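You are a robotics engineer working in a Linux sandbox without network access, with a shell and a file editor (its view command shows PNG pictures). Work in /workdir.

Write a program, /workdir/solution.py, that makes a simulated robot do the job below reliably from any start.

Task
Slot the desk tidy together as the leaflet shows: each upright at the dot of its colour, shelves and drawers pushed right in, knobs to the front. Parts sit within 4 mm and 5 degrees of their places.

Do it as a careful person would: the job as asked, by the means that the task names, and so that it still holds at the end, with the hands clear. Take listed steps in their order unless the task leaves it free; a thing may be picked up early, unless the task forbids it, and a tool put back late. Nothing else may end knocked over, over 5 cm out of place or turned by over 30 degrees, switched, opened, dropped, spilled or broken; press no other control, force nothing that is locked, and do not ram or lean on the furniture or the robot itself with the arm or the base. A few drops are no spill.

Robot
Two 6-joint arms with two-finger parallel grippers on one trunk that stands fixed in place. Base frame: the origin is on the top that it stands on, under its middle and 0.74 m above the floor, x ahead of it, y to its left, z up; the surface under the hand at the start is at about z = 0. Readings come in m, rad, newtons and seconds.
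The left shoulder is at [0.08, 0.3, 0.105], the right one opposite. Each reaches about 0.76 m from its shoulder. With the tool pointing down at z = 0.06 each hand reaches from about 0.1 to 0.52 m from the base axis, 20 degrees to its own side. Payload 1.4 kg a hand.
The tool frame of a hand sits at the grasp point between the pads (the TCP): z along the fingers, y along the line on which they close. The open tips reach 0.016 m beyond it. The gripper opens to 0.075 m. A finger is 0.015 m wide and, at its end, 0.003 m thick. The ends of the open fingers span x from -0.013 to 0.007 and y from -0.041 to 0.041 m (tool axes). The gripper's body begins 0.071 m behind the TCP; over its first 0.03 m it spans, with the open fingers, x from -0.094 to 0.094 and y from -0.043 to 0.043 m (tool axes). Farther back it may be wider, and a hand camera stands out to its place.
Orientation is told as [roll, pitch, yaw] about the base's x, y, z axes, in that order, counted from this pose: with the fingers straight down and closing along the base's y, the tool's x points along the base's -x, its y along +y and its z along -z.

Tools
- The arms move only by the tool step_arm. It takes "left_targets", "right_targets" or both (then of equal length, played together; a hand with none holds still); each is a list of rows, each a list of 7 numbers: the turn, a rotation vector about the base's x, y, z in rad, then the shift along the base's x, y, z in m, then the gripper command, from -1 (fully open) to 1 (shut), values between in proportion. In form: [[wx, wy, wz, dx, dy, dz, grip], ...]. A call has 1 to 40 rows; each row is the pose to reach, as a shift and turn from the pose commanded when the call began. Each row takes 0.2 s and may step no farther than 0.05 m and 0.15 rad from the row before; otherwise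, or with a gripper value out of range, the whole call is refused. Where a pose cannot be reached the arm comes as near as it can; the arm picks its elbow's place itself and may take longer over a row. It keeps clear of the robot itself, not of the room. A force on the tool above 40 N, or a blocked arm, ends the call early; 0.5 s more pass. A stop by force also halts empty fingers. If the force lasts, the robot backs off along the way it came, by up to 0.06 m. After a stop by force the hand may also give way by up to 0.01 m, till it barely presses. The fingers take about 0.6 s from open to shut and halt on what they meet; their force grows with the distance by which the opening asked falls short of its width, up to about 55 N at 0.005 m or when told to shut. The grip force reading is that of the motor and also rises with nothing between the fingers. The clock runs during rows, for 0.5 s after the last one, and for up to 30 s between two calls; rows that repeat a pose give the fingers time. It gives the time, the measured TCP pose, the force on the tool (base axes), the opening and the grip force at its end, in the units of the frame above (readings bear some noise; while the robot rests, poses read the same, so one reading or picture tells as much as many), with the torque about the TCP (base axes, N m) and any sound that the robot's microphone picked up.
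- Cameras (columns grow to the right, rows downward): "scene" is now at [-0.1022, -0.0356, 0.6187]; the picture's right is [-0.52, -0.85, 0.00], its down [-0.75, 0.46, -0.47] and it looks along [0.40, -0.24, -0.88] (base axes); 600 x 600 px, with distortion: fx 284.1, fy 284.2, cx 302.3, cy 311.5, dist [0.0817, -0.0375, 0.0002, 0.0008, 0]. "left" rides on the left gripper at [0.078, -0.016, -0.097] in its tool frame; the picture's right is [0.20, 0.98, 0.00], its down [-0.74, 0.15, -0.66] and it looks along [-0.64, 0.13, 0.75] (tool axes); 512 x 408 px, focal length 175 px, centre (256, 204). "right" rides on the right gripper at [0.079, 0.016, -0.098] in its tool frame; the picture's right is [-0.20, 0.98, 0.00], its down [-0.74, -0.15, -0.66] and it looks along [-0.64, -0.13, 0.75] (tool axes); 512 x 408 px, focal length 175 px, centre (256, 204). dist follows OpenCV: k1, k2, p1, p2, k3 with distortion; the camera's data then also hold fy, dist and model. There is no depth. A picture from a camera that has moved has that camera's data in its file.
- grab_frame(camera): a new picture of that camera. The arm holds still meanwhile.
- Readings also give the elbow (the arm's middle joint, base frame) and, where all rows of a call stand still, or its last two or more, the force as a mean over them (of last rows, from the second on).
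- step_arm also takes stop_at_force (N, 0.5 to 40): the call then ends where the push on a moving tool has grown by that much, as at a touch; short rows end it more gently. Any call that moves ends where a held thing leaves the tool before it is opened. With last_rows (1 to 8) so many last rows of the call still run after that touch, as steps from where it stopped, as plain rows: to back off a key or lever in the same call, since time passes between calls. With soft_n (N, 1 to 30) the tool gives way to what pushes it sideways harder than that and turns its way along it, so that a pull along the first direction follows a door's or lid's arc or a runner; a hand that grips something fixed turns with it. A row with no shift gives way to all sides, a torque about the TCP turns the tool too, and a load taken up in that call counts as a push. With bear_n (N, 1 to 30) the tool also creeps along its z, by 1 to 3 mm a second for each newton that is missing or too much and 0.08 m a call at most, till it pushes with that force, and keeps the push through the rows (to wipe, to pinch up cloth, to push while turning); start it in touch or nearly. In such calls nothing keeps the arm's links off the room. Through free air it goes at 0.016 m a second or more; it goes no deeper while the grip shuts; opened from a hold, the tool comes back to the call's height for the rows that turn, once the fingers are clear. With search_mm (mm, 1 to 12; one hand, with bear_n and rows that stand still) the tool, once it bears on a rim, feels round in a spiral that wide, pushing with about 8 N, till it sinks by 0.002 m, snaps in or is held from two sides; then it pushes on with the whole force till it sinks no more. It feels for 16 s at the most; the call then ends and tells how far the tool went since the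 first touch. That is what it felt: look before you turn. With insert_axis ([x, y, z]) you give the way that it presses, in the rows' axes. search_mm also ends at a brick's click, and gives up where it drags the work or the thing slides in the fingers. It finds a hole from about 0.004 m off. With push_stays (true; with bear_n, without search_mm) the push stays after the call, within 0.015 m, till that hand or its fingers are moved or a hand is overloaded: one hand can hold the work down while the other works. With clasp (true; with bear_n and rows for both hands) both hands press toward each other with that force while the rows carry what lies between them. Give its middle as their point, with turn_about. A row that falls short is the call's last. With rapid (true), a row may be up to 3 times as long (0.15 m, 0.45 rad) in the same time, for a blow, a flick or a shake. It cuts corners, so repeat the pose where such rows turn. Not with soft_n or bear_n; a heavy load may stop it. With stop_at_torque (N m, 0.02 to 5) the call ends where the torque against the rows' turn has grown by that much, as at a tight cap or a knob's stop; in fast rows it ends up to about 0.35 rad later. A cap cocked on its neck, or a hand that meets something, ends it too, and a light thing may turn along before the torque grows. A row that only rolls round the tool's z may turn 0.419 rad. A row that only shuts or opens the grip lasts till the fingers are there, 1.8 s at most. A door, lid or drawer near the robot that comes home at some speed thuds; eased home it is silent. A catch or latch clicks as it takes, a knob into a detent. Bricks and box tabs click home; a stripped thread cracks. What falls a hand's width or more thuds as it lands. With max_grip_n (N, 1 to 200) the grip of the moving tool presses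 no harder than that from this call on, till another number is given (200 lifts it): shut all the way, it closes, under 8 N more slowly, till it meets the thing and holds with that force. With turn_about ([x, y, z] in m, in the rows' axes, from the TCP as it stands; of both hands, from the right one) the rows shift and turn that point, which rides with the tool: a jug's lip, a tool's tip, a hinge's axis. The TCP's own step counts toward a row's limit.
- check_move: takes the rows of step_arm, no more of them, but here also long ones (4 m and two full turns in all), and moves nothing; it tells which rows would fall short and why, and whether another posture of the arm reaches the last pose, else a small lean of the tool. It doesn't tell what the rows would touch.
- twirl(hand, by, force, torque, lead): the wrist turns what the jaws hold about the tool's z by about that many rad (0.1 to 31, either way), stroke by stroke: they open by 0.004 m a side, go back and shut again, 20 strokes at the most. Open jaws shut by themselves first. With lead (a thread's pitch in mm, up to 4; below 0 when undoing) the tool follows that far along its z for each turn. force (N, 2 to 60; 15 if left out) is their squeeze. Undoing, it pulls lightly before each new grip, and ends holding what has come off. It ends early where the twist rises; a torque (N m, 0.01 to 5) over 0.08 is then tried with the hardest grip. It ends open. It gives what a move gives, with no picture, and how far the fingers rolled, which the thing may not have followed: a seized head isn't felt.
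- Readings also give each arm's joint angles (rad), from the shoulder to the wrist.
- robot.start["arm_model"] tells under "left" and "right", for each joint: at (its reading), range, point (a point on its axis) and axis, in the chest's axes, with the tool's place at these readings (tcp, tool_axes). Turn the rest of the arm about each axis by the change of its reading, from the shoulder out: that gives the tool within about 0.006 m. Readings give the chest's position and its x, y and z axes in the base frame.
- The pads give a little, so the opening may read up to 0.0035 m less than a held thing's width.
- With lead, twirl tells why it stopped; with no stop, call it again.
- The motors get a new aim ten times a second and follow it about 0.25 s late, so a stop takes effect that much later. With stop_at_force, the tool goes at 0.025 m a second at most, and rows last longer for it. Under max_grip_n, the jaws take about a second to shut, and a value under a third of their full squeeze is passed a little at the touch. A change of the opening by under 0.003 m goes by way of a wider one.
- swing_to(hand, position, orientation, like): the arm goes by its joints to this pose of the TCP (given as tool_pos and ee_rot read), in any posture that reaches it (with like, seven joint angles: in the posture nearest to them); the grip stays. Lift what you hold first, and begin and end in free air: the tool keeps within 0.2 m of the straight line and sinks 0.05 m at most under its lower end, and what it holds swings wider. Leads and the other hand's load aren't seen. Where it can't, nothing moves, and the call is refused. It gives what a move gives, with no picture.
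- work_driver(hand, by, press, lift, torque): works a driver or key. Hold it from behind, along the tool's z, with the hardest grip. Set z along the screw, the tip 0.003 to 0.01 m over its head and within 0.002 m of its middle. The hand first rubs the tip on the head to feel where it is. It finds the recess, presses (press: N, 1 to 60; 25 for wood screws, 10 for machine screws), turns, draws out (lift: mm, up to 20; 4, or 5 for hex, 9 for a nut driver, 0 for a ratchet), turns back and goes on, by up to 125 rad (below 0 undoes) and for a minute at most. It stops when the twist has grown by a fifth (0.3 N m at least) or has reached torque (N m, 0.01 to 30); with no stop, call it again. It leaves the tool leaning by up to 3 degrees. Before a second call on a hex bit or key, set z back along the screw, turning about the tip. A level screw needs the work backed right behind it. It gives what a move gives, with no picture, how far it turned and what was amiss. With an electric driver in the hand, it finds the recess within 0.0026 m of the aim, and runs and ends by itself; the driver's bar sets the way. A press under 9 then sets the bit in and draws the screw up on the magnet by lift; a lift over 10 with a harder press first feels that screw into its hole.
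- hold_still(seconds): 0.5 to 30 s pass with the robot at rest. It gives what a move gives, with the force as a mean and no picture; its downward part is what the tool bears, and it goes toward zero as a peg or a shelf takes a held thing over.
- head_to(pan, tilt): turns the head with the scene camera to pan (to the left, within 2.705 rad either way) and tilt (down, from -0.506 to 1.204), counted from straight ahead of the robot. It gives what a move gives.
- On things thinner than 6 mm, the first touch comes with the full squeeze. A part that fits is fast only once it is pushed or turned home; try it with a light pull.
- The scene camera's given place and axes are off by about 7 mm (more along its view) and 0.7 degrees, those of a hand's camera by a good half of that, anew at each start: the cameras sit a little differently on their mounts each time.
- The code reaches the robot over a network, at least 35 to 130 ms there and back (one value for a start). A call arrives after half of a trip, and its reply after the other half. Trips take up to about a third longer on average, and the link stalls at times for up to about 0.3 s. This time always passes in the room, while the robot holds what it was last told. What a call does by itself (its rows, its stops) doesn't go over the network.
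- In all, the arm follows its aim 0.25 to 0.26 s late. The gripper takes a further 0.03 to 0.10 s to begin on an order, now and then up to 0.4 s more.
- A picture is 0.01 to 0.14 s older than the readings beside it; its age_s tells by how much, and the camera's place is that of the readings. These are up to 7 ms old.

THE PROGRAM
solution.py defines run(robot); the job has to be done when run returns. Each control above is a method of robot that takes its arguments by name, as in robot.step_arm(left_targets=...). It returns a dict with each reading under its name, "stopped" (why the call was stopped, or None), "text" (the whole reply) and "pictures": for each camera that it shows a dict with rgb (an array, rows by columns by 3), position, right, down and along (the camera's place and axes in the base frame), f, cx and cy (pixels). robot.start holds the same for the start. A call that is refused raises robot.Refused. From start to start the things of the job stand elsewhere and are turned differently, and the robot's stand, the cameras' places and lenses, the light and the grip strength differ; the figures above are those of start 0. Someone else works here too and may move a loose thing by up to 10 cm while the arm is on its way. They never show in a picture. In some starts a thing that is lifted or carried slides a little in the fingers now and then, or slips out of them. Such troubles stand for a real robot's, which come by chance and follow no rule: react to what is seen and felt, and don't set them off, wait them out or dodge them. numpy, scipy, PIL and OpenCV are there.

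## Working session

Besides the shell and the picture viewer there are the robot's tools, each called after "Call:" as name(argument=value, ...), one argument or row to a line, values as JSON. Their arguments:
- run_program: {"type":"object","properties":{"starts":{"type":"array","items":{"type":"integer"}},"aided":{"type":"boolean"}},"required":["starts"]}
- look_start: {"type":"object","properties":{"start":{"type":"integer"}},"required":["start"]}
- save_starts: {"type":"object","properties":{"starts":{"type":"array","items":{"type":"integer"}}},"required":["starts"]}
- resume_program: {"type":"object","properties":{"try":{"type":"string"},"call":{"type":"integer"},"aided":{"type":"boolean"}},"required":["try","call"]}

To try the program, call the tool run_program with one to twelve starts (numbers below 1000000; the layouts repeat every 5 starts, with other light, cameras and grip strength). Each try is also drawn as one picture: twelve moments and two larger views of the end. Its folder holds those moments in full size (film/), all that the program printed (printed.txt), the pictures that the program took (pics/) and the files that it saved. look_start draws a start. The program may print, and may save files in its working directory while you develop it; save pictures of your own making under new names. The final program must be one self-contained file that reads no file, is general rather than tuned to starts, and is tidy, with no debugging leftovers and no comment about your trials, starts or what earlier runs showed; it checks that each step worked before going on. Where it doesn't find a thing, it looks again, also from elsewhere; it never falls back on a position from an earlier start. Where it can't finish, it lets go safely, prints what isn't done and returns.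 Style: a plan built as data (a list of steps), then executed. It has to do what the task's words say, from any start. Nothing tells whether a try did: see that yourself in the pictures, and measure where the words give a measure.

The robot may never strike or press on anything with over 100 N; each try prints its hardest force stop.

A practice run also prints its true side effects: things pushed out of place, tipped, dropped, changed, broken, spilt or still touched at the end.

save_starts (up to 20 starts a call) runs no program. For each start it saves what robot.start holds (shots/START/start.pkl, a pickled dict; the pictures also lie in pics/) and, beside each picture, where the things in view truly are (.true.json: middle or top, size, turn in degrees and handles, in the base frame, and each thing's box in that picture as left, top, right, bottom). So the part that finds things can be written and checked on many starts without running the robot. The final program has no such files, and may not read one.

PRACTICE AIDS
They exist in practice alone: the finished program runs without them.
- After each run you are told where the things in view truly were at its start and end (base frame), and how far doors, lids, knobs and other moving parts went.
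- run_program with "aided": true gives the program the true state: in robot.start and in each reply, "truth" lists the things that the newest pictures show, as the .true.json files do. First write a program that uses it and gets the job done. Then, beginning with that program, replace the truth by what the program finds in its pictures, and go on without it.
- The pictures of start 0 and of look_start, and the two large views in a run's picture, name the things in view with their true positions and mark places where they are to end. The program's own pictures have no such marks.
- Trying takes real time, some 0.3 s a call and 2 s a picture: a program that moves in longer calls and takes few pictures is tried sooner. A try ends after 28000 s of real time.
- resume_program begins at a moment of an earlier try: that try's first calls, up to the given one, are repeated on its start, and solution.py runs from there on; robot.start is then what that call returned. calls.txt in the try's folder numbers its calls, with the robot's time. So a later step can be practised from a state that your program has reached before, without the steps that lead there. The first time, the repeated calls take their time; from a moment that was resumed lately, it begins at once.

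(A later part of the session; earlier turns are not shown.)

View /workdir/runs/012_start3/film.png

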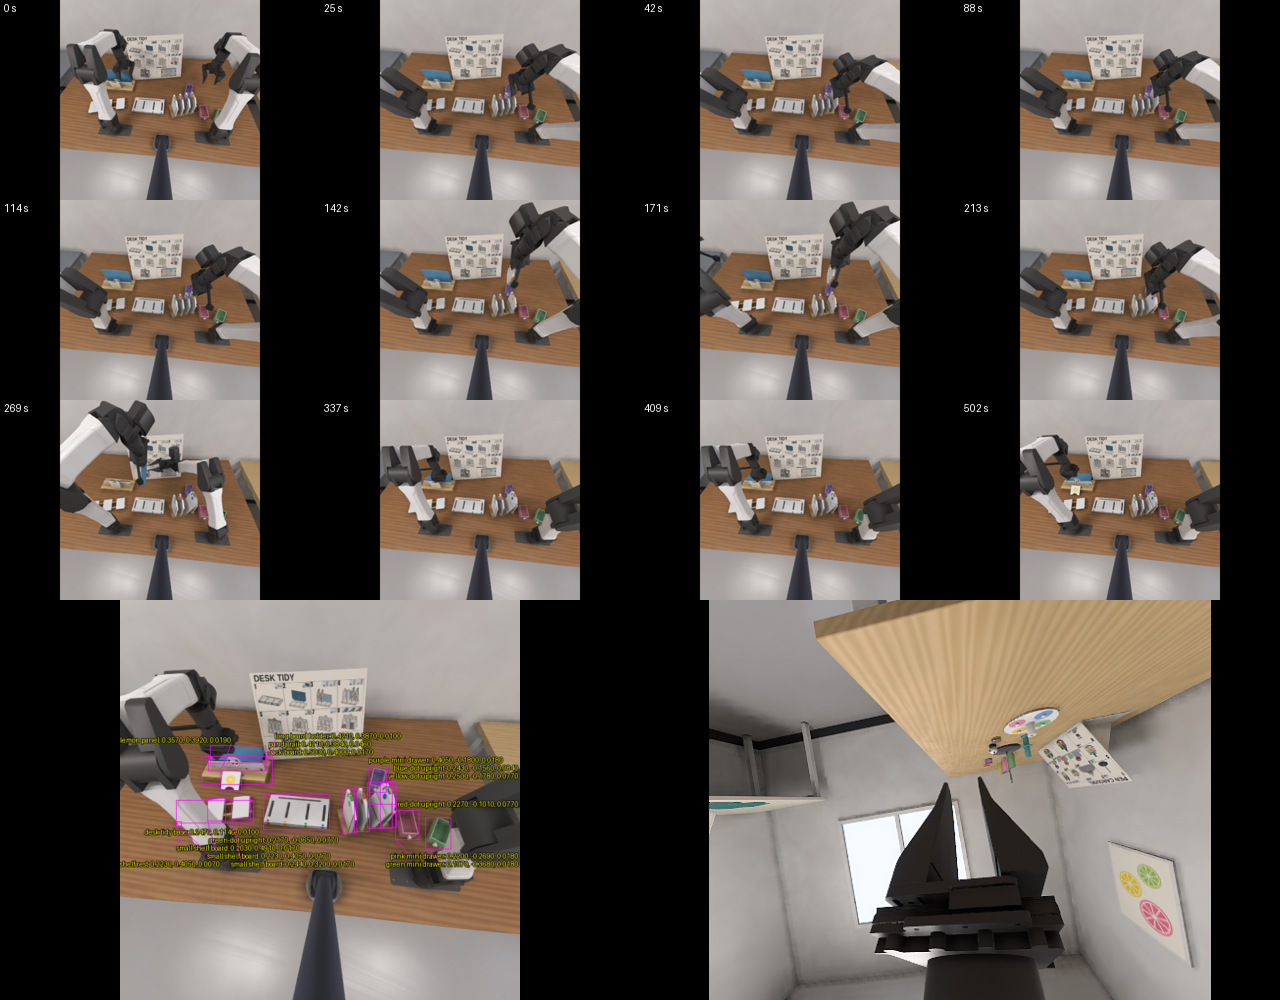

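```bash
cd /workdir; cat runs/012_start3/printed.txt | cut -c1-220 | head -220; ls runs/012_start3/pics | head -120
```

```text
left True [-4.2  -0.9  -6.68  0.04  0.09  0.26]
right True [-2.35 -1.87 -2.37 -0.   -0.29 -0.3 ]
travel left 3 [-1.5  -0.35  1.9   0.7   1.57  0.  ]
travel right 2 [-1.5  -0.35  1.9   0.7   1.57  0.  ]
===== yellow upright 14.7
leeway 0.24425602858523687
travel right 4 [ 0.62 -0.3   1.82  1.29  1.68  0.3 ]
sight short holder 0.57 1275 [-2.17  6.4   2.83  1.18 -0.01 -0.58] [ 0.45  0.19 -0.28  0.65 -0.53  0.02]
  offsets [-0.03  0.3   0.2   0.54 -0.36  0.04] seen [ 234.46 -116.71    0.14    0.06   -0.05  -73.53]
  settle [-0.95  0.66  0.09 -1.97  4.67  3.31] [ 1. -1.  1. -1.  1.  1.] [ 0.73  0.62 -0.33] [-0.25  0.15 -0.25]
  settle [-2.83  1.25 -1.01 -0.67 -2.51 -5.81] [ 1. -1.  1. -1.  1.  1.] [ 0.46  0.31 -0.11] [ 0.09 -0.02  0.18]
sight short holder 0.57 1271 [ 0.15  0.25  0.28  0.15 -0.01 -0.04] [ 0.05 -0.02 -0.11  0.24 -0.23 -0.09]
  offsets [-0.04  0.36  0.18  0.57 -0.39  0.03] seen [ 234.48 -116.79    0.13    0.06   -0.05  -73.57]
  settle [ 5.35 -1.    2.44 -1.79  1.8   9.93] [-1. -1.  1. -1. -1. -1.] [-0.48 -1.25 -0.27] [ 0.01  0.05 -0.28]
  settle [-0.53  0.27 -1.06  3.53 -1.65 -0.77] [ 1. -1.  1. -1.  1.  1.] [-0.58  0.1   0.32] [ 0.03 -0.18  0.03]
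  settle [ -5.65   3.2   -4.22  -4.9    0.96 -10.34] [ 1. -1.  1. -1. -1.  1.] [ 2.64  1.04 -0.14] [-0.05  0.34  0.25]
  settle [10.77 -8.69 -2.81  3.41  7.28 11.28] [-1.  1. -1. -1. -1. -1.] [ 0.25 -1.52  2.55] [-0.04  0.57 -0.12]
  settle [-3.21  2.9  -0.85  2.61 -5.43 -3.02] [ 1. -1. -1.  1.  1.  1.] [-0.57  0.08 -0.29] [ 0.15 -0.35  0.03]
  settle [-0.08 -6.13  0.74  0.39 -2.53 -5.03] [-1.  1. -1.  1. -1. -1.] [-0.11 -0.04  1.1 ] [0.23 0.22 0.25]
  settle [ 0.58  3.28  2.8  -2.23  1.68  3.19] [-1. -1. -1.  1. -1. -1.] [-0.47  0.02 -1.3 ] [-0.15 -0.18 -0.13]
sight short holder 0.47 1326 [-0.13 -0.78  0.92  0.15  0.19  0.01] [-0.12  0.05  0.53  0.39 -0.03 -0.3 ]
  offsets [-0.03  0.48  0.16  0.56 -0.34  0.03] seen [ 233.82 -117.09    0.56    0.15    0.04  -73.56]
grasp err [ 0.21 -0.52 -1.28 -0.11  0.12 -0.2 ]
opening 0.0083 [ 0.7  1.  -0.5] moved [-0.78  0.19 -1.1  -0.21 -0.39 -0.06]
lifted [-2.6 -2.3 -2.3] [ 1.41 -0.47  1.14  0.09  0.34 -0.05] None
travel right 3 [ 0.71 -0.04  1.26  1.35  2.    0.58]
watch 483 259 0.16627382828345144
travel left 5 [ 0.49  0.6   1.67 -1.13  0.42  1.48]
watch 2314 8 0.10854930525114206
travel left 4 [ 0.58  0.92  1.3  -0.49  0.31  1.67]
travel left 5 [-1.5  -0.35  1.9   0.7   1.57  0.  ]
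travel right 3 [ 0.63 -0.33  1.94  1.2   1.69  0.32]
sight short holder 0.6 1056 [-0.46  0.68 -0.22  0.01  0.03  0.03] [ 0.07  0.03 -0.1   0.21  0.16  0.12]
  offsets [-0.03  0.45  0.16  0.6  -0.33  0.03] seen [ 234.22 -116.63   -0.15    0.02    0.01  -73.53]
held 0.49 223 [-0.45  0.34  1.09  0.23 -0.44 -0.25]
rel [ 0.39  3.09 41.66  0.59 -0.29  0.47]
  settle [ 3.84  6.81 -6.59 -0.28 -3.18 -9.06] [-1. -1.  1. -1. -1.  1.] [ 1.29 -1.48  0.09] [ 0.25 -0.06  0.73]
  settle [ -3.31 -12.95  -5.68   6.62  -0.75   1.55] [ 1.  1. -1. -1. -1. -1.] [0.67 0.82 4.01] [ 0.19  0.64 -0.34]
  settle [ 3.99 11.58  2.23 -1.09  0.29  1.04] [-1. -1. -1.  1. -1.  1.] [-0.94 -0.94 -2.78] [-0.17 -0.68  0.23]
  settle [-5.94 -5.93  1.34 -2.52  1.1  -7.84] [ 1.  1.  1.  1. -1.  1.] [0.82 1.74 0.68] [-0.04  0.41  0.08]
  settle [ 2.71 -4.75  1.02 -1.18  1.58  6.13] [-1. -1.  1. -1. -1. -1.] [ 0.02 -0.55  0.75] [ 0.05  0.29 -0.24]
sight short holder 0.56 1071 [ 1.54  0.74  0.55  0.12 -0.02 -0.29] [ 0.28 -0.18  0.1  -0.04 -0.28 -0.25]
  offsets [ 0.03  0.48  0.18  0.59 -0.35  0.02] seen [ 235.05 -117.67    0.38    0.06   -0.06  -73.75]
held 0.46 221 [ 0.05 -0.04 -0.12  0.32  0.03  0.05]
rel [ 0.05 -0.91 24.28 -0.3  -0.4   0.27]
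  settle [-0.88  3.71  6.43 -0.57 -1.58 -0.29] [-1. -1.  1. -1. -1. -1.] [-1.85  0.32 -2.09] [-0.1  -0.55  0.03]
  settle [ 3.02 -3.33 -3.35  4.94  2.94  5.72] [-1.  1.  1. -1. -1. -1.] [-0.09 -0.24  1.58] [-0.07  0.14 -0.17]
  settle [-1.9   9.84 -4.2   5.52 -3.27 -2.89] [ 1. -1. -1.  1.  1.  1.] [-0.44  0.04 -0.9 ] [-0.06 -0.66  0.13]
  settle [ 4.61 -3.15 -2.73 -0.24  2.38  2.96] [-1.  1. -1.  1. -1. -1.] [ 0.77 -0.9   1.24] [0.07 0.37 0.04]
  settle [-3.07 -6.37  4.97 -8.03 -4.65 -4.6 ] [ 1. -1. -1.  1.  1.  1.] [ 0.58 -0.1  -0.07] [0.36 0.43 0.04]
down 12 True [-0.83  1.34 15.07  0.43  0.32 -0.03] [1.4 2.2 0.8]
down 9 True [-0.01  0.98 11.55  0.26 -0.16  0.31] [ 0.7 -0.3  0.6]
down 6 True [-0.74  1.1   8.34  0.14  0.21 -0.07] [0.2 0.4 1. ]
down 3 True [-1.01  0.87  5.57  0.43 -0.01  0.08] [1.  0.6 1.1]
down 0 True [-0.42  0.55  2.17  0.37  0.11  0.29] [-1.2 -0.3  1.6]
down -3 True [-0.91  0.36 -0.68 -0.03  0.22  0.04] [0.5 0.7 1.1]
===== blue upright 113.9
leeway 0.2367908425286589
travel right 2 [ 0.78 -0.24  1.77  1.3   1.74  0.48]
sight short holder 0.55 1378 [-2.05 -0.56 -0.45  0.04  0.1   0.27] [-0.14  0.11 -0.16  0.59  0.36  0.08]
  offsets [ 0.    0.46  0.16  0.64 -0.34 -0.02] seen [ 233.86 -116.26   -0.35    0.07    0.04  -73.47]
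  settle [ -4.75  -0.58   8.15 -10.2   -5.94  -2.7 ] [ 1. -1.  1. -1.  1.  1.] [ 0.15 -0.19 -2.03] [ 0.28 -0.03 -0.13]
  settle [ 3.38  1.95  2.73 -0.89  4.26  5.97] [-1. -1.  1. -1. -1. -1.] [-0.55 -0.27 -1.01] [-0.25 -0.08 -0.13]
  settle [-4.7   0.75 -2.95  1.62 -6.46 -8.8 ] [ 1.  1.  1. -1.  1.  1.] [0.36 0.32 0.47] [ 0.25 -0.14  0.25]
  settle [ 2.65 -1.69 -4.02  2.11  3.18  4.01] [-1.  1. -1.  1. -1. -1.] [ 0.57 -0.33  1.33] [-0.02  0.26 -0.12]
  settle [-3.13 -1.23 -1.03 -0.17 -1.18  0.7 ] [ 1. -1. -1.  1.  1.  1.] [0.54 0.38 0.39] [ 0.06  0.09 -0.23]
sight short holder 0.52 1347 [ 0.18 -0.23  0.46  0.07  0.09 -0.01] [-0.02 -0.01  0.29  0.12 -0.03 -0.15]
  offsets [ 0.01  0.5   0.16  0.64 -0.33 -0.02] seen [ 233.7  -116.53    0.31    0.08    0.02  -73.47]
  settle [ 4.97 -3.27  7.94 -3.47 -1.47 -1.95] [-1. -1.  1. -1.  1.  1.] [-1.83 -0.76 -0.85] [ 0.14 -0.1   0.39]
  settle [-1.4   7.57 -5.7   4.72  9.05  6.05] [ 1. -1.  1. -1. -1. -1.] [ 1.12  1.15 -0.55] [-0.66 -0.09 -0.36]
  settle [ 8.21 -0.95 -4.86  3.79  1.18  2.36] [-1.  1. -1.  1.  1.  1.] [-0.27 -1.64  1.65] [0.15 0.13 0.29]
  settle [-3.73 -1.84 -3.53 -1.42 -1.45 -4.95] [ 1.  1. -1.  1.  1.  1.] [1.5  0.35 0.98] [0.18 0.3  0.02]
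  settle [ 0.66 -0.1  -1.41 -0.63  0.83 -3.77] [-1. -1. -1. -1. -1. -1.] [ 0.49 -0.05  0.3 ] [0.03 0.13 0.23]
  settle [-1.18  2.03 12.22 -5.3   0.38  4.87] [-1. -1.  1. -1. -1. -1.] [-2.42  0.84 -3.14] [-0.27 -0.44 -0.26]
  settle [-1.57 -3.19  1.67  0.53 -1.29 -1.91] [-1.  1.  1. -1. -1.  1.] [-0.35  0.5   0.32] [0.06 0.02 0.02]
sight short holder 0.4 1386 [ 0.44 -0.32 -0.24 -0.06  0.12 -0.31] [ 0.08  0.07  0.17  0.18  0.49 -0.24]
  offsets [ 0.05  0.51  0.14  0.65 -0.29 -0.04] seen [ 233.59 -117.04   -0.19    0.02    0.1   -73.74]
grasp err [ 0.71 -0.63 -0.59 -0.11  0.1  -0.24]
opening 0.0083 [-1.2 -0.6  3.2] moved [-0.19 -0.2   0.49 -0.08  0.02  0.06]
lifted [-1.4 -1.1 -2.7] [ 2.72 -1.31  3.    0.04  0.4   0.11] None
travel right 3 [ 0.71 -0.04  1.26  1.35  2.    0.58]
watch 477 254 0.16622953493416986
travel left 5 [ 0.5   0.61  1.66 -1.13  0.41  1.48]
watch 2297 7 0.10983083664435372
travel left 3 [ 0.58  0.81  1.54 -0.41  0.45  1.86]
travel left 5 [-1.5  -0.35  1.9   0.7   1.57  0.  ]
travel right 4 [ 0.8  -0.26  1.9   1.2   1.74  0.48]
sight short holder 0.51 1150 [-2.04 -0.81  0.1  -0.1   0.22  0.4 ] [-0.36  0.22  0.58  0.14  0.57  0.2 ]
  offsets [ 0.02  0.51  0.14  0.65 -0.22 -0.05] seen [ 232.6  -115.75    0.06    0.04    0.18  -73.39]
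held 0.44 249 [-1.02  0.71  0.8  -0.17 -1.17 -0.25]
rel [-0.62  5.85 42.68  2.12 -0.03 -0.19]
  settle [ 6.35 -5.59 -1.74  2.23  5.97 10.77] [-1.  1.  1. -1. -1. -1.] [-0.   -0.73  1.76] [-0.06  0.41 -0.32]
  settle [ 0.92  0.6   0.38  1.46 -3.76  0.36] [ 1. -1. -1.  1.  1.  1.] [-0.81 -0.57 -0.05] [ 0.14 -0.22  0.05]
  settle [-4.39  1.72  0.17  1.88 -3.59 -8.15] [ 1. -1. -1.  1. -1.  1.] [-0.33  0.95 -0.42] [ 0.   -0.28  0.26]
  settle [ 3.31 -0.07  0.05  1.89  8.39  7.14] [-1.  1. -1.  1. -1. -1.] [-0.11  0.46  0.02] [-0.41  0.13 -0.21]
  settle [-2.17 -2.31 -0.03  0.23 -3.72 -0.5 ] [ 1.  1. -1.  1.  1.  1.] [-0.03  0.    0.51] [ 0.2   0.01 -0.11]
sight short holder 0.49 1134 [ 1.46  0.51 -0.22  0.07 -0.13 -0.11] [ 0.19 -0.23 -0.45  0.07 -0.29 -0.12]
  offsets [ 0.04  0.51  0.13  0.66 -0.26 -0.05] seen [ 233.28 -116.77   -0.16   -0.02   -0.11  -73.46]
held 0.4 243 [ 0.16  0.2  -2.28  0.24 -2.13 -0.14]
rel [-0.21  2.73 27.32  1.95 -0.3   0.16]
  settle [-5.53  2.01 -5.73 -3.07 -7.74 -8.78] [-1.  1.  1. -1. -1. -1.] [ 2.11 -0.59  0.61] [0.48 0.14 0.15]
  settle [ 3.02 -1.6  -4.25 -2.56  4.57  1.01] [-1.  1. -1. -1. -1. -1.] [ 1.78 -0.71  1.12] [0.03 0.54 0.04]
  settle [-2.23  7.05 -3.16  3.99  1.11  6.95] [ 1. -1. -1. -1.  1. -1.] [ 0.07  0.34 -0.8 ] [-0.3  -0.37 -0.46]
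  settle [ 1.64 -1.52 -2.67  1.18 -4.84 -4.26] [-1.  1. -1.  1.  1.  1.] [-0.01 -1.    1.07] [0.35 0.03 0.31]
  settle [-2.89 -0.97  1.48 -1.21 -0.31 -0.63] [ 1. -1. -1.  1. -1. -1.] [ 0.17  0.62 -0.23] [-0.01  0.03 -0.13]
down 12 True [-2.33  2.46 17.69  0.38  0.91  0.02] [0.1 1.6 3.3]
down 9 True [-2.94  2.33 16.99  0.38  0.74  0.08] [-0.2 -2.1  7.4]
down 6 True [-3.31  2.87 16.8   0.55  0.79  0.1 ] [ 0.3 -0.5 10.8]
down 3 True [-3.54  3.67 16.54  0.89  0.96  0.16] [-0.9 -1.2 12.2]
down 0 True [-3.24  4.81 16.32  1.47  1.11  0.05] [-0.9 -1.6 13.5]
down -3 True [-4.27  5.62 15.94  1.64  1.21  0.09] [-2.7 -2.1 15.8]
===== back board 175.1
leeway 0.08001958434318857
travel left 2 [-0.1   0.42  1.16  1.46  1.58 -1.67]
sight long holder 0.78 488 [ 0.34  1.92 -0.71  0.05  0.23 -0.3 ] [-0.    0.11 -0.3   0.1   0.24 -0.18]
  offsets [-0.07 -0.12 -0.01  0.2  -0.2   0.03] seen [421.81 385.83  -0.08   0.02   0.01 -90.21]
  settle [ 2.88  1.68 -1.86 -3.27  3.88  0.78] [-1.  1. -1.  1. -1. -1.] [ 0.37 -1.35  0.01] [ 0.17 -0.23 -0.12]
  settle [-2.51  0.38  2.89 -1.43  1.41  0.58] [ 1.  1. -1. -1.  1. -1.] [-1.2   0.5  -0.81] [-0.11 -0.08  0.18]
  settle [ 3.24 -3.3   1.9   0.8  -3.78  2.56] [-1.  1.  1. -1.  1. -1.] [1.98 0.42 0.62] [ 0.06  0.22 -0.04]
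  settle [-2.76 -2.26 -2.78  4.87  1.13 -0.68] [ 1. -1.  1. -1. -1.  1.] [-1.23  0.88  1.61] [ 0.   -0.07  0.12]
  settle [ 2.73 -2.43 -0.5   2.76  1.05 -2.19] [-1. -1. -1.  1. -1.  1.] [0.97 0.3  1.1 ] [ 0.01 -0.05 -0.28]
sight long holder 0.77 470 [-1.1  -0.83  0.35  0.06 -0.13  0.49] [ 0.19 -0.05  0.25 -0.31 -0.2   0.33]
  offsets [ 0.11 -0.07 -0.03  0.19 -0.13 -0.  ] seen [421.33 386.18   0.17  -0.02  -0.07 -89.94]
  settle [-2.09 -6.5   0.08 -6.59 -0.92 -0.59] [-1. -1.  1. -1. -1. -1.] [-0.84 -1.3   2.46] [ 0.75 -0.03  0.09]
  settle [-1.8  -3.81 -1.79 -0.45 -0.18 -0.25] [-1. -1.  1. -1. -1. -1.] [-0.73 -0.27  1.92] [ 0.34 -0.03  0.09]
  settle [ 0.17  1.67 -2.71  3.94  0.74 -0.22] [-1. -1. -1. -1. -1. -1.] [-0.02  0.33  0.06] [-0.17 -0.02 -0.02]
  settle [ 0.97 17.54  2.33  2.44 -0.16  4.28] [-1.  1.  1. -1. -1. -1.] [ 0.52  1.17 -7.38] [-1.27  0.15  0.19]
  settle [ 1.68  0.25 -0.93  0.69  1.38 -8.07] [-1.  1.  1.  1. -1.  1.] [ 0.43 -0.53  0.2 ] [-0.01 -0.08 -0.56]
  settle [-5.08 -5.95 -2.04 -5.38 -5.07  2.1 ] [ 1.  1.  1.  1.  1. -1.] [-1.36 -1.33  2.6 ] [0.79 0.21 0.41]
  settle [ 2.23 -3.43  1.78  3.43  3.6  -0.53] [-1. -1. -1. -1. -1.  1.] [0.43 1.08 1.  ] [-0.12 -0.19 -0.16]
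  settle [-2.24 -2.83  0.57 -4.48 -1.33  1.  ] [ 1. -1.  1.  1.  1.  1.] [-0.77 -0.73  0.9 ] [0.39 0.04 0.19]
sight long holder 0.77 431 [ 0.41 -0.83  0.04 -0.14  0.1  -0.26] [-0.21 -0.11  0.05  0.49  0.   -0.11]
  offsets [ 0.06 -0.06 -0.06  0.16 -0.18 -0.03] seen [420.8  385.96   0.03  -0.02   0.11 -90.17]
grasp err [ 0.11  0.13  0.77  0.26  0.13 -0.09]
opening 0.0054 [ 1.2 -0.5  0.6] moved [-0.14 -1.24 -0.09  0.2   0.   -0.1 ]
lifted [-4.7 -0.3 -3.9] [-0.61 -0.8  -3.49 -0.4   0.    0.  ] None
travel left 3 [ 0.71 -0.04  1.26  1.35  2.    0.58]
watch 70 63 0.17922155416691915
travel right 2 [ 0.67 -0.11  1.97 -0.08  0.62 -1.09]
watch 975 48 0.1150945044598373
travel right 4 [ 0.55  0.81  1.37 -0.36  0.37  1.87]
travel right 4 [-1.5  -0.35  1.9   0.7   1.57  0.  ]
travel left 3 [-0.1   0.47  1.17  1.45  1.57 -1.68]
sight long holder 0.88 322 [-1.05  0.93 -0.41  0.06 -0.04  0.09] [ 0.13  0.25 -0.08 -0.3   0.24  0.11]
  offsets [ 0.1  -0.09 -0.04  0.18 -0.16 -0.02] seen [421.53 386.77  -0.28   0.01  -0.05 -90.11]
held 0.85 135 [-0.24  0.43  0.27  0.25  0.23 -0.15]
rel [-0.55  4.98 43.33  2.8   1.36 -0.3 ]
  settle [-1.07  2.64 -5.84  3.89  1.33  0.38] [-1.  1. -1.  1. -1. -1.] [-0.68 -0.2   0.52] [-0.05 -0.07  0.08]
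  settle [ 0.67  2.53 -6.2   4.69 -1.65  0.12] [-1.  1. -1.  1.  1. -1.] [ 0.52 -0.3   0.51] [-0.05  0.1  -0.03]
  settle [ 0.87  1.95 -3.19  3.92  1.56  0.31] [-1.  1. -1.  1. -1. -1.] [0.12 0.2  0.11] [-0.16 -0.07 -0.03]
sight long holder 0.88 309 [ 0.22 -0.79 -0.28 -0.04 -0.11  0.14] [ 0.01 -0.16  0.2  -0.31  0.07  0.16]
  offsets [ 0.12 -0.09 -0.06  0.19 -0.13 -0.01] seen [420.88 386.63  -0.19  -0.08  -0.04 -89.99]
held 0.78 137 [-0.14 -0.75 -1.77  1.23 -1.26  0.23]
rel [ 2.   -1.55 27.   -1.03 -1.19 -0.29]
  settle [ -3.06 -15.73  13.61 -15.79   3.78  -4.21] [ 1. -1.  1. -1.  1.  1.] [-1.94 -0.51  2.77] [ 1.   -0.32 -0.06]
  settle [ 2.68 -7.72  2.16 -7.25  3.29 -2.41] [-1. -1.  1. -1.  1. -1.] [ 0.37 -1.49  2.59] [ 0.71 -0.26 -0.28]
  settle [ -2.95   2.94 -10.38   4.8   -6.65   4.27] [ 1. -1.  1. -1.  1. -1.] [-0.21 -0.86  1.2 ] [0.19 0.36 0.42]
  settle [ 2.29  0.79 -7.95  2.2  -4.99 -2.57] [-1.  1. -1.  1. -1.  1.] [ 1.58 -1.66  1.51] [ 0.31  0.26 -0.27]
  settle [-3.28 -0.94 17.61 -2.9  -1.09 -0.86] [ 1.  1. -1.  1. -1. -1.] [-0.76  3.43 -4.22] [-0.78  0.14  0.13]
down 12 True [-0.13  5.98 17.4   1.64 -0.26 -0.03] [ 3.5 -0.1  3. ]
down 9 True [ 1.27  5.68 16.6   1.58 -0.26 -0.15] [2.  0.1 4.5]
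down 6 True [-0.45  6.39 15.5   1.75  0.14 -0.1 ] [0.6 0.7 6.3]
down 3 True [ 0.05  6.7  15.41  2.04  0.15 -0.1 ] [ 0.5 -0.5  8. ]
down 0 True [-1.06  6.71 15.32  2.38  0.15  0.  ] [ 1.7 -0.1 10.1]
down -3 True [-0.77  7.01 15.13  2.5   0.26 -0.  ] [ 0.9 -0.2 10. ]
===== panda rail 318.4
leeway 0.20365004026812294
travel left 2 [-0.12  0.35  1.46  1.33  1.57 -1.69]
sight long holder 0.59 485 [-0.62  1.19  1.14  0.11  0.11 -0.04] [ 0.04  0.12 -0.13  0.42 -0.51 -0.05]
  offsets [ 0.12 -0.08  0.01  0.15 -0.16 -0.02] seen [421.86 387.06   0.78   0.11   0.   -90.04]
  settle [-2.29  8.84 -2.83 -0.78 -4.15  1.82] [ 1.  1.  1. -1.  1. -1.] [-0.24 -0.65 -2.54] [-0.27  0.27  0.23]
  settle [ 4.01  1.73  0.96 -0.29  2.54 -2.94] [-1.  1. -1. -1. -1.  1.] [ 1.05 -0.25 -0.74] [-0.15 -0.13 -0.4 ]
  settle [-2.43  2.85 -0.68  4.8  -1.94 -0.34] [ 1.  1. -1. -1.  1. -1.] [-0.44  1.15 -0.94] [-0.38  0.16  0.12]
  settle [ 3.04 -5.27  1.75 -6.22  3.11  3.07] [-1.  1. -1.  1. -1. -1.] [ 0.45 -1.15  1.55] [ 0.53 -0.24  0.  ]
  settle [-3.26 -2.71 -4.78  5.4  -2.01 -1.22] [ 1. -1.  1. -1.  1.  1.] [-0.85  0.25  2.06] [0.13 0.1  0.12]
sight long holder 0.59 437 [-0.2  -0.56  1.65  0.14  0.07 -0.1 ] [-0.11 -0.02  0.04  0.37 -0.84  0.11]
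  offsets [ 0.12 -0.03  0.04  0.12 -0.18 -0.02] seen [421.24 387.17   1.16   0.11  -0.03 -90.14]
  settle [ 3.03 -4.93  8.82 -5.46  1.02  1.27] [-1. -1.  1. -1. -1. -1.] [ 1.04  0.71 -0.47] [ 0.08 -0.07 -0.1 ]
  settle [-4.49 -5.17  0.22 -0.48 -0.46 -1.26] [ 1. -1.  1. -1. -1.  1.] [-1.56  0.21  1.73] [ 0.31 -0.01  0.19]
  settle [ 2.35 -1.04 -1.44  2.04  0.15  2.6 ] [-1. -1.  1. -1. -1. -1.] [0.84 0.01 0.73] [ 0.02 -0.01  0.01]
  settle [-3.68  4.79 -0.67 -0.62  0.6  -3.42] [ 1. -1. -1.  1. -1.  1.] [-1.46 -0.09 -1.47] [-0.2  -0.01  0.02]
  settle [ 3.79  3.43 -1.58 -1.29  0.28  5.05] [-1.  1. -1.  1. -1. -1.] [ 1.24 -0.78 -0.77] [-0.03 -0.01  0.07]
  settle [-1.86  5.11  5.55 -4.28  1.97 -0.6 ] [ 1.  1.  1. -1. -1.  1.] [-0.89  1.04 -3.07] [-0.38 -0.07  0.07]
  settle [ 3.68 -0.59 -5.06  5.75 -4.84 -4.05] [-1.  1.  1. -1.  1.  1.] [ 2.1  -0.76  1.23] [ 0.03  0.28 -0.44]
  settle [-1.6   0.19 -4.85  2.98  2.01  1.64] [ 1.  1. -1.  1. -1. -1.] [-1.   -0.46  1.22] [ 0.08 -0.13  0.19]
  settle [ 3.63 -0.22 -2.75 -3.08 -3.56 -0.15] [-1.  1. -1.  1.  1.  1.] [ 1.7  -1.96  0.62] [ 0.37  0.16 -0.22]
  settle [-2.37  1.4  -1.72  0.37  4.23 -0.13] [ 1.  1. -1. -1. -1.  1.] [-1.59 -0.06  0.12] [-0.03 -0.24  0.13]
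sight long holder 0.62 392 [ 1.84  0.76  0.18  0.2  -0.08 -0.09] [ 0.01 -0.16 -0.3  -0.6  -0.11 -0.22]
  offsets [ 0.08 -0.    0.03  0.16 -0.15 -0.02] seen [421.7  385.67   0.1    0.06  -0.15 -90.2 ]
grasp err [ 0.01 -0.19 -0.92 -0.01  0.13 -0.02]
opening 0.0054 [-2.5 -0.2  0.6] moved [ 0.11  0.1  -0.84 -0.09  0.02 -0.06]
lifted [-0.5  0.5 -2.4] [-0.89 -0.9   3.29  0.46 -0.17 -0.  ] None
travel left 3 [ 0.71 -0.04  1.26  1.35  2.    0.58]
watch 494 113 0.15063453323691517
travel right 2 [ 0.52  0.55  1.66 -0.65  0.38  1.94]
watch 602 89 0.15688344755540215
travel right 2 [ 0.53  0.38  1.81 -0.31  0.57  1.9 ]
travel right 2 [-1.5  -0.35  1.9   0.7   1.57  0.  ]
travel left 3 [-0.12  0.36  1.53  1.26  1.57 -1.69]
sight long holder 0.5 319 [-3.07  0.45  1.81  0.26  0.38  0.03] [ 0.06  0.52 -0.79  1.04 -0.62  0.3 ]
  offsets [ 0.11  0.05  0.07  0.17 -0.26 -0.02] seen [421.89 388.01   1.23   0.34   0.07 -90.19]
held 0.62 126 [ 1.47  0.03  1.39 -0.52  0.48 -0.12]
rel [ 0.89  3.44 39.98  0.99  0.48 -0.01]
  settle [  1.96  -9.19  15.18 -10.91   3.43  -0.62] [-1.  1.  1. -1. -1. -1.] [ 0.29  1.11 -0.46] [ 0.25 -0.23 -0.15]
  settle [ -3.    -4.83 -10.82   6.99   0.93   2.42] [ 1. -1.  1. -1.  1. -1.] [-1.38 -0.97  4.46] [ 0.49 -0.11  0.31]
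  settle [ 4.85 -3.21 -7.59  1.54 -2.18  3.24] [-1. -1. -1.  1.  1.  1.] [ 1.9  -2.08  2.94] [ 0.54  0.05 -0.09]
  settle [-1.05 -3.4   8.25 -1.45  1.43 -6.67] [ 1. -1. -1.  1. -1.  1.] [-0.4   1.61 -0.85] [-0.2  -0.06 -0.32]
  settle [-1.75  1.37  4.55  0.94 -2.16  0.65] [ 1. -1.  1. -1.  1. -1.] [-0.11  1.6  -1.75] [-0.37  0.17  0.14]
sight long holder 0.49 318 [ 3.3  -0.55 -1.18 -0.02 -0.07 -0.24] [-0.18 -0.53 -0.42 -0.5   0.52 -0.37]
  offsets [ 0.05  0.05 -0.    0.23 -0.24 -0.03] seen [421.32 385.22  -0.85  -0.04  -0.03 -90.37]
held 0.56 125 [ 0.24 -0.07 -0.32 -0.18  0.3  -0.04]
rel [-3.9   2.76 29.32  0.76  0.82  0.07]
  settle [ 1.48  9.12 -4.23 -0.06  0.77  2.97] [ 1.  1.  1. -1. -1. -1.] [ 0.26 -0.89 -2.07] [-0.28 -0.01  0.09]
  settle [ 1.96  1.24  5.42  0.94  3.14 -0.58] [ 1.  1. -1. -1. -1.  1.] [ 0.38  1.61 -1.7 ] [-0.46 -0.13 -0.14]
  settle [-2.03  0.56  6.32  0.38 -1.94 -3.57] [ 1.  1.  1. -1.  1.  1.] [-0.21  1.81 -1.89] [-0.4   0.16 -0.08]
  settle [ 3.52 -0.05 -6.7   0.56  0.39  1.14] [-1.  1.  1. -1. -1. -1.] [ 1.01 -1.96  1.72] [ 0.35 -0.07 -0.14]
  settle [-2.54 -0.42 -5.15 -0.5  -0.62  2.07] [ 1.  1. -1. -1. -1. -1.] [-0.98 -1.25  1.44] [ 0.35 -0.01  0.26]
down 12 True [-1.28 -0.94 14.89 -0.06 -0.01  0.37] [-0.6  0.2  0.9]
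down 9 True [ 0.7   0.17 12.88  0.05 -0.01  0.03] [1.4 0.5 5.7]
down 6 True [-1.59 -0.44 10.38  0.17 -0.01  0.26] [0.4 0.4 3.7]
000_left.json
000_left.png
000_right.json
000_right.png
000_scene.json
000_scene.png
005_scene.json
005_scene.png
009_right.json
009_right.png
012_right.json
012_right.png
023_right.json
023_right.png
031_left.json
031_left.png
034_left.json
034_left.png
040_right.json
040_right.png
047_right.json
047_right.png
061_right.json
061_right.png
067_right.json
067_right.png
074_right.json
074_right.png
084_right.json
084_right.png
093_left.json
093_left.png
096_left.json
096_left.png
102_right.json
102_right.png
108_right.json
108_right.png
122_right.json
122_right.png
130_left.json
130_left.png
136_left.json
136_left.png
147_left.json
147_left.png
153_right.json
153_right.png
157_right.json
157_right.png
162_left.json
162_left.png
166_left.json
166_left.png
179_left.json
179_left.png
185_left.json
185_left.png
191_left.json
191_left.png
204_left.json
204_left.png
211_right.json
211_right.png
213_right.json
213_right.png
218_left.json
218_left.png
224_left.json
224_left.png
237_left.json
237_left.png
242_left.json
242_left.png
246_left.json
246_left.png
254_left.json
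254_left.png
261_right.json
261_right.png
264_right.json
264_right.png
268_left.json
268_left.png
275_left.json
275_left.png
287_left.json
287_left.png
```

```bash
cd /workdir; wc -l runs/*/printed.txt; cat dev/x3.py dev/x4.py | head -80; head -c 5000 runs/009_start3/printed.txt
```

```text
   41 runs/004_start4/printed.txt
   30 runs/005_start4/printed.txt
   30 runs/006_start4/printed.txt
   69 runs/007_start3/printed.txt
   26 runs/008_start3/printed.txt
  113 runs/009_start3/printed.txt
   67 runs/010_start3/printed.txt
   12 runs/011_start3/printed.txt
  275 runs/012_start3/printed.txt
  663 total
def run(robot):
    x = X(robot); rng = np.random.default_rng(1)
    L, R = 'left', 'right'
    np.set_printoptions(precision=0, suppress=True, linewidth=150)
    x.go(L, pose(0.33, 0.25, 0.2, 0, -20, 0))
    x.go(L, pose(0.3, 0.15, 0.15, 0, -10, 0))
    A = np.array([.016, .032, .032, .032, .032, .032])
    for name, amps, rep in [('slow', np.linspace(1, .25, 12), 2), ('fast', np.linspace(1.4, .3, 20), 1), ('slow3', np.linspace(1, .25, 12), 3)]:
        for k in range(6):
            T = pose(rng.uniform(.24, .33), rng.uniform(.08, .2), rng.uniform(.12, .17), 0, rng.uniform(-25, -10), rng.uniform(-30, 10))
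            x.go(L, T); q = x.q[L].copy(); e0 = qnow(x, L) - q
            play(x, L, [q + A * a * (-1) ** i for i, a in enumerate(amps) for _ in range(rep)] + [q, q], rapid=True)
            print(name, e0 * 1000, (qnow(x, L) - q) * 1000, np.round((x.meas(L)[:3, 3] - T[:3, 3]) * 1000, 1).tolist())
    q = x.q[L].copy()
    for sgn in (1, -1):
      for a in [.3, .5, .7, .8, .9, 1, 1.1, 1.2, 1.4]:
        play(x, L, [q + sgn * A * a, q]); print('pulse', sgn * a, (qnow(x, L) - q) * 1000)
    for sgn in (1, -1, 1):
      for a in np.arange(0, 1.3, .1):
        play(x, L, [q + sgn * A * a] * 3, rapid=True); print('ramp', round(sgn * a, 1), sgn * A * a * 1000, (qnow(x, L) - q) * 1000)
    np.set_printoptions(precision=3)
    x.go(L, pose(0.33, 0.13, 0.13, 0, 0, 0))
    for g in (-1, -.5, 0, .5, 1):
        x.go(L, x.cmd[L], grip=g, hold=4); x.pic(L, 'open')
    x.go(R, pose(0.38, -0.25, 0.2, 0, -30, 30))
    x.go(R, pose(0.35, 0.03, 0.14, 0, -45, 70))
    for g in (-1, 1):
        for yaw in (25, -10, -45, -100, -140):
            x.go(L, pose(0.37, 0.15, 0.1, 0, 0, yaw if g < 0 else -115 - yaw), grip=g); x.pic(R, 'grip')
    x.save()
def run(robot):
    x = X(robot)
    L, R = 'left', 'right'
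    x.go(L, pose(0.33, 0.25, 0.2, 0, -20, 0))
    x.go(L, pose(0.25, 0.15, 0.14, 0, -10, 0))
    def chk(h, T):
        C = x.cmd[h]
        r = robot.check_move(**{h + '_targets': [[float(v) for v in [*rvec(T[:3, :3] @ C[:3, :3].T), *(T[:3, 3] - C[:3, 3]), 0.5]]]})
        return r['text']
    if 'dry' not in robot.start:
        for pitch in (0, -30):
            for z in (0.04, 0.10):
                for y in (0.0, 0.05, 0.10):
                    for xx in (0.20, 0.17, 0.14, 0.11):
                        T = pose(xx, y, z, 0, pitch, 0)
                        print('chk', pitch, z, y, xx, x.ch[L].ik(T, x.q[L])[1] < 1e-3, chk(L, T).replace('\n', ' ')[:200])
    x.go(L, pose(0.37, 0.15, 0.06, 0, 0, 0))
    x.go(R, pose(0.38, -0.25, 0.25, 0, -40, 30), grip=1)
    x.go(R, pose(0.40, 0.06, 0.26, 0, -50, 70))
    x.go(R, pose(0.37, 0.06, 0.25, 0, -55, 80))
    for g, yaws in ((-1, (10, -30, -80, -140)), (1, (-140, -80, -30, 10))):
        for yaw in yaws:
            x.go(L, pose(0.38, 0.17, 0.06, 0, 0, yaw), grip=g); x.pic(R, 'grip')
    x.go(R, pose(0.38, -0.25, 0.25, 0, -40, 30), grip=1)
    x.go(L, pose(0.30, 0.2, 0.2, 0, -30, 0))
    for roll in (0, 80, -80):
        x.go(L, T_(rv([np.radians(roll), 0, 0]), [0, 0, 0]) @ pose(0, 0, 0, 0, -90, 0) + T_(np.zeros((3, 3)), [0.33, 0.12, 0.40]) - np.diag([0, 0, 0, 1])); x.pic('scene')
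    x.save()
left go [0. 0. 0.] err mm [-1.  1.  1.] deg [-0.  1. -0.] F [1.7, 1.0, 1.9] op 0.0749 None t 1.8
left go [0. 0. 0.] err mm [-0.  0.  6.] deg [-1. -0. -1.] F [0.6, 0.1, 1.0] op 0.0749 None t 3.4
left go [0. 0. 0.] err mm [ 0. -1. -0.] deg [1. 1. 1.] F [1.6, -2.8, 2.6] op 0.0749 None t 4.8
slow [  8.  20. -18.  17.  12.  24.] [ 1.  5. -6.  6. -1. -4.] [-0.1, -0.1, 0.3]
left go [0. 0. 0.] err mm [1. 3. 0.] deg [1. 0. 2.] F [2.0, -0.4, 1.8] op 0.0749 None t 11.8
slow [ -6.  10. -14.  14.  12.  16.] [1. 5. 0. 1. 2. 2.] [0.0, 0.2, -1.4]
left go [0. 0. 0.] err mm [-1.  0. -2.] deg [-1. -0. -1.] F [-1.9, 1.1, -2.1] op 0.0749 None t 18.9
slow [ -4. -11.  21. -20. -12. -16.] [ 1.  6. -3.  0. -1.  1.] [0.6, -0.9, -1.0]
left go [0. 0. 0.] err mm [-1.  0. -0.] deg [ 0.  1. -1.] F [1.7, -1.9, 0.8] op 0.0749 None t 25.9
slow [ -7.  18. -20.  22. -20. -18.] [ 2. -1.  3.  1. -3. -2.] [-1.0, 0.3, -1.3]
left go [0. 0. 0.] err mm [-2.  1. -2.] deg [ 0. -1. -1.] F [-2.8, 1.0, -1.5] op 0.0749 None t 33.5
slow [  8. -14.  22. -19.   8. -16.] [-1.  5. -6.  6.  0. -0.] [-0.2, 0.3, -0.2]
left go [0. 0. 0.] err mm [-3. -0. -1.] deg [-0.  2.  1.] F [2.9, -0.7, 1.7] op 0.0749 None t 40.5
slow [ -4.  12. -10.  24. -16.  12.] [-6. -0. -1.  4. -2. -3.] [0.1, 1.3, 0.3]
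left go [0. 0. 0.] err mm [3. 2. 1.] deg [-0. -1.  1.] F [-2.4, 1.4, -1.6] op 0.0749 None t 47.7
fast [ -7.  -9.   8. -10.  15.  14.] [ 0.  6. -1.  5.  2. -1.] [-0.2, 1.4, -1.4]
left go [0. 0. 0.] err mm [-8.  5. -1.] deg [1. 1. 1.] F [-2.9, 1.7, -1.7] op 0.0749 None t 54.4
fast [  7. -11.  12.  24.  10.  18.] [2. 3. 5. 6. 3. 4.] [-2.5, 1.3, -2.4]
left go [0. 0. 0.] err mm [ 0. -4.  0.] deg [-0.  0. -2.] F [2.3, -2.1, 2.2] op 0.0749 None t 61.2
fast [  7.   9.  -8.  -2. -14. -16.] [ 4.  8. -5.  4.  2.  5.] [-0.2, -1.0, -1.3]
left go [0. 0. 0.] err mm [-1.  2. -2.] deg [-0.  0. -1.] F [-2.2, 2.4, -2.8] op 0.0749 None t 67.4
fast [ -9. -12.  19. -11. -16. -18.] [-1.  2.  3.  4. -1. -3.] [-1.1, 1.2, -1.4]
left go [0. 0. 0.] err mm [-1.  0.  6.] deg [ 0. -1.  1.] F [-0.2, -0.8, 0.6] op 0.0749 None t 74.0
fast [  6. -14. -10.  10.  16.  21.] [ 3.  4. -3.  3.  3.  2.] [0.1, -0.1, 0.0]
left go [0. 0. 0.] err mm [ 7. -3. -0.] deg [-1. -0. -1.] F [2.7, 0.4, 1.0] op 0.0749 None t 80.4
fast [-13.  15.  -9. -18. -17. -25.] [-2. -1.  3.  3.  0. -2.] [-0.9, 1.6, -0.9]
left go [0. 0. 0.] err mm [-5.  7. -4.] deg [ 0.  1. -1.] F [-0.9, 2.5, -2.4] op 0.0749 None t 87.0
slow3 [-10. -18.  32.   0. -16. -25.] [ 0.  5. -1.  0. -1. -0.] [-0.3, -0.5, -1.6]
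left go [0. 0. 0.] err mm [ 4. -2. -2.] deg [ 0. -1. -1.] F [1.1, -2.6, 1.5] op 0.0749 None t 96.2
slow3 [  6.  11.  -5. -14.  10. -14.] [ 3. -2.  3.  1. -1. -2.] [-1.5, 0.3, -0.5]
left go [0. 0. 0.] err mm [-2. -3.  0.] deg [-0.  1.  1.] F [0.8, -2.7, 1.0] op 0.0749 None t 105.9
slow3 [  7.  12. -13.  14. -11.  20.] [-0. -2.  3. -0. -4. -5.] [-0.7, 0.5, -0.6]
left go [0. 0. 0.] err mm [ 0. -0. -4.] deg [ 1. -0. -1.] F [-0.8, 0.2, -1.7] op 0.0749 None t 115.3
slow3 [ 11.   2.  13. -15.  12. -12.] [-3.  2. -3. -1. -4. -5.] [0.5, -0.2, -0.2]
left go [0. 0. 0.] err mm [-6.  6. -2.] deg [ 0.  2. -0.] F [-2.2, 2.4, -1.8] op 0.0749 None t 124.9
slow3 [-11. -10.  16.  15. -18. -12.] [-1.  3. -8.  3. -2.  0.] [0.5, -0.5, 0.5]
left go [0. 0. 0.] err mm [-2. -0.  1.] deg [1. 1. 1.] F [-0.3, -1.7, 1.9] op 0.0749 None t 134.7
slow3 [  9.   8. -12.  19.  12.  27.] [-3.  3.  4.  3. -2. -5.] [-0.9, 1.3, -1.3]
pulse 0.3 [-2.  3.  2.  3. -2. -5.]
pulse 0.5 [ 2.  3.  2.  3. -2. -3.]
pulse 0.7 [-2.  6.  2.  3. -2. -1.]
pulse 0.8 [-3.  6.  2.  5.  0. -1.]
pulse 0.9 [2. 6. 4. 5. 2. 1.]
pulse 1 [ 0.  6.  6. 10.  5.  7.]
pulse 1.1 [ 5.  6.  9. 10.  7.  9.]
pulse 1.2 [ 2. 11.  9. 13.  7. 14.]
pulse 1.4 [ 2. 13. 16. 15.  9. 13.]
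pulse -0.3 [ 2.  4. 16.  8.  5.  6.]
pulse -0.5 [ 2.  3. 13.  5.  2.  2.]
pulse -0.7 [ 0.  3.  2.  3. -4. -3.]
pulse -0.8 [ 2. -1.  2.  1. -4. -6.]
pulse -0.9 [ 0. -1.  2. -2. -5. -6.]
pulse -1 [ 2. -6.  2. -4. -5. -6.]
pulse -1.1 [  4. -10.   2.  -8.  -5.  -5.]
pulse -1.2 [  4. -13.   1.  -8.  -7.  -5.]
pulse -1.4 [  0. -17.  -8.  -9.  -7.  -8.]
ramp 0.0 [0. 0. 0. 0. 0. 0.] [  0. -13.  -8.  -9.  -7.  -8.]
ramp 0.1 [2. 3. 3. 3. 3. 3.] [ 0. -8. -5. -9. -7. -8.]
ramp 0.2 [3. 6. 6. 6. 6. 6.] [ 2. -8. -5. -8. -7. -3.]
ramp 0.3 [ 5. 10. 10. 10. 10. 10.] [ 4. -4. -1. -6. -2.  2.]
ramp 0.4 [ 6. 13. 13. 13. 13. 13.] [ 2.  6. -1. -1.  0.  2.]
ramp 0.5 [ 8. 16. 16. 16. 16. 16.] [5. 6. 4. 1. 3. 4.]
ramp 0.6 [10. 19. 19. 19. 19. 19.] [ 5.  8.  8.  6.  7. 13.]
ramp 0.7 [11. 22. 22. 22. 22. 22.] [ 7. 10. 11. 10. 10. 16.]
ramp 0.8 [13. 26. 26. 26. 26. 26.] [ 7. 15. 11. 15. 12. 20.]
ramp 0.9 [14. 29. 29. 29. 29. 29.] [ 7. 15. 18. 15. 14. 20.]
ramp 1.0 [16. 32. 32. 32. 32. 32.] [ 7. 24. 18. 19. 15. 21.]
ramp 1.1 [18. 35. 35. 35. 35. 35.] [ 9. 24. 22. 22. 17. 21.]
ramp 1.2 [19. 38. 38. 38. 38. 38.] [14. 27. 27. 27. 26. 28.]
ramp -0.0 [-0. -0. -0. -0. -0. -0.] [ 7. 11. 18. 17.  9. 11.]
ramp -0.1 [-2. -3. -3. -3. -3. -3.] [ 5.  8. 18. 13.  9.  9.]
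ramp -0.2 [-3. -6
```

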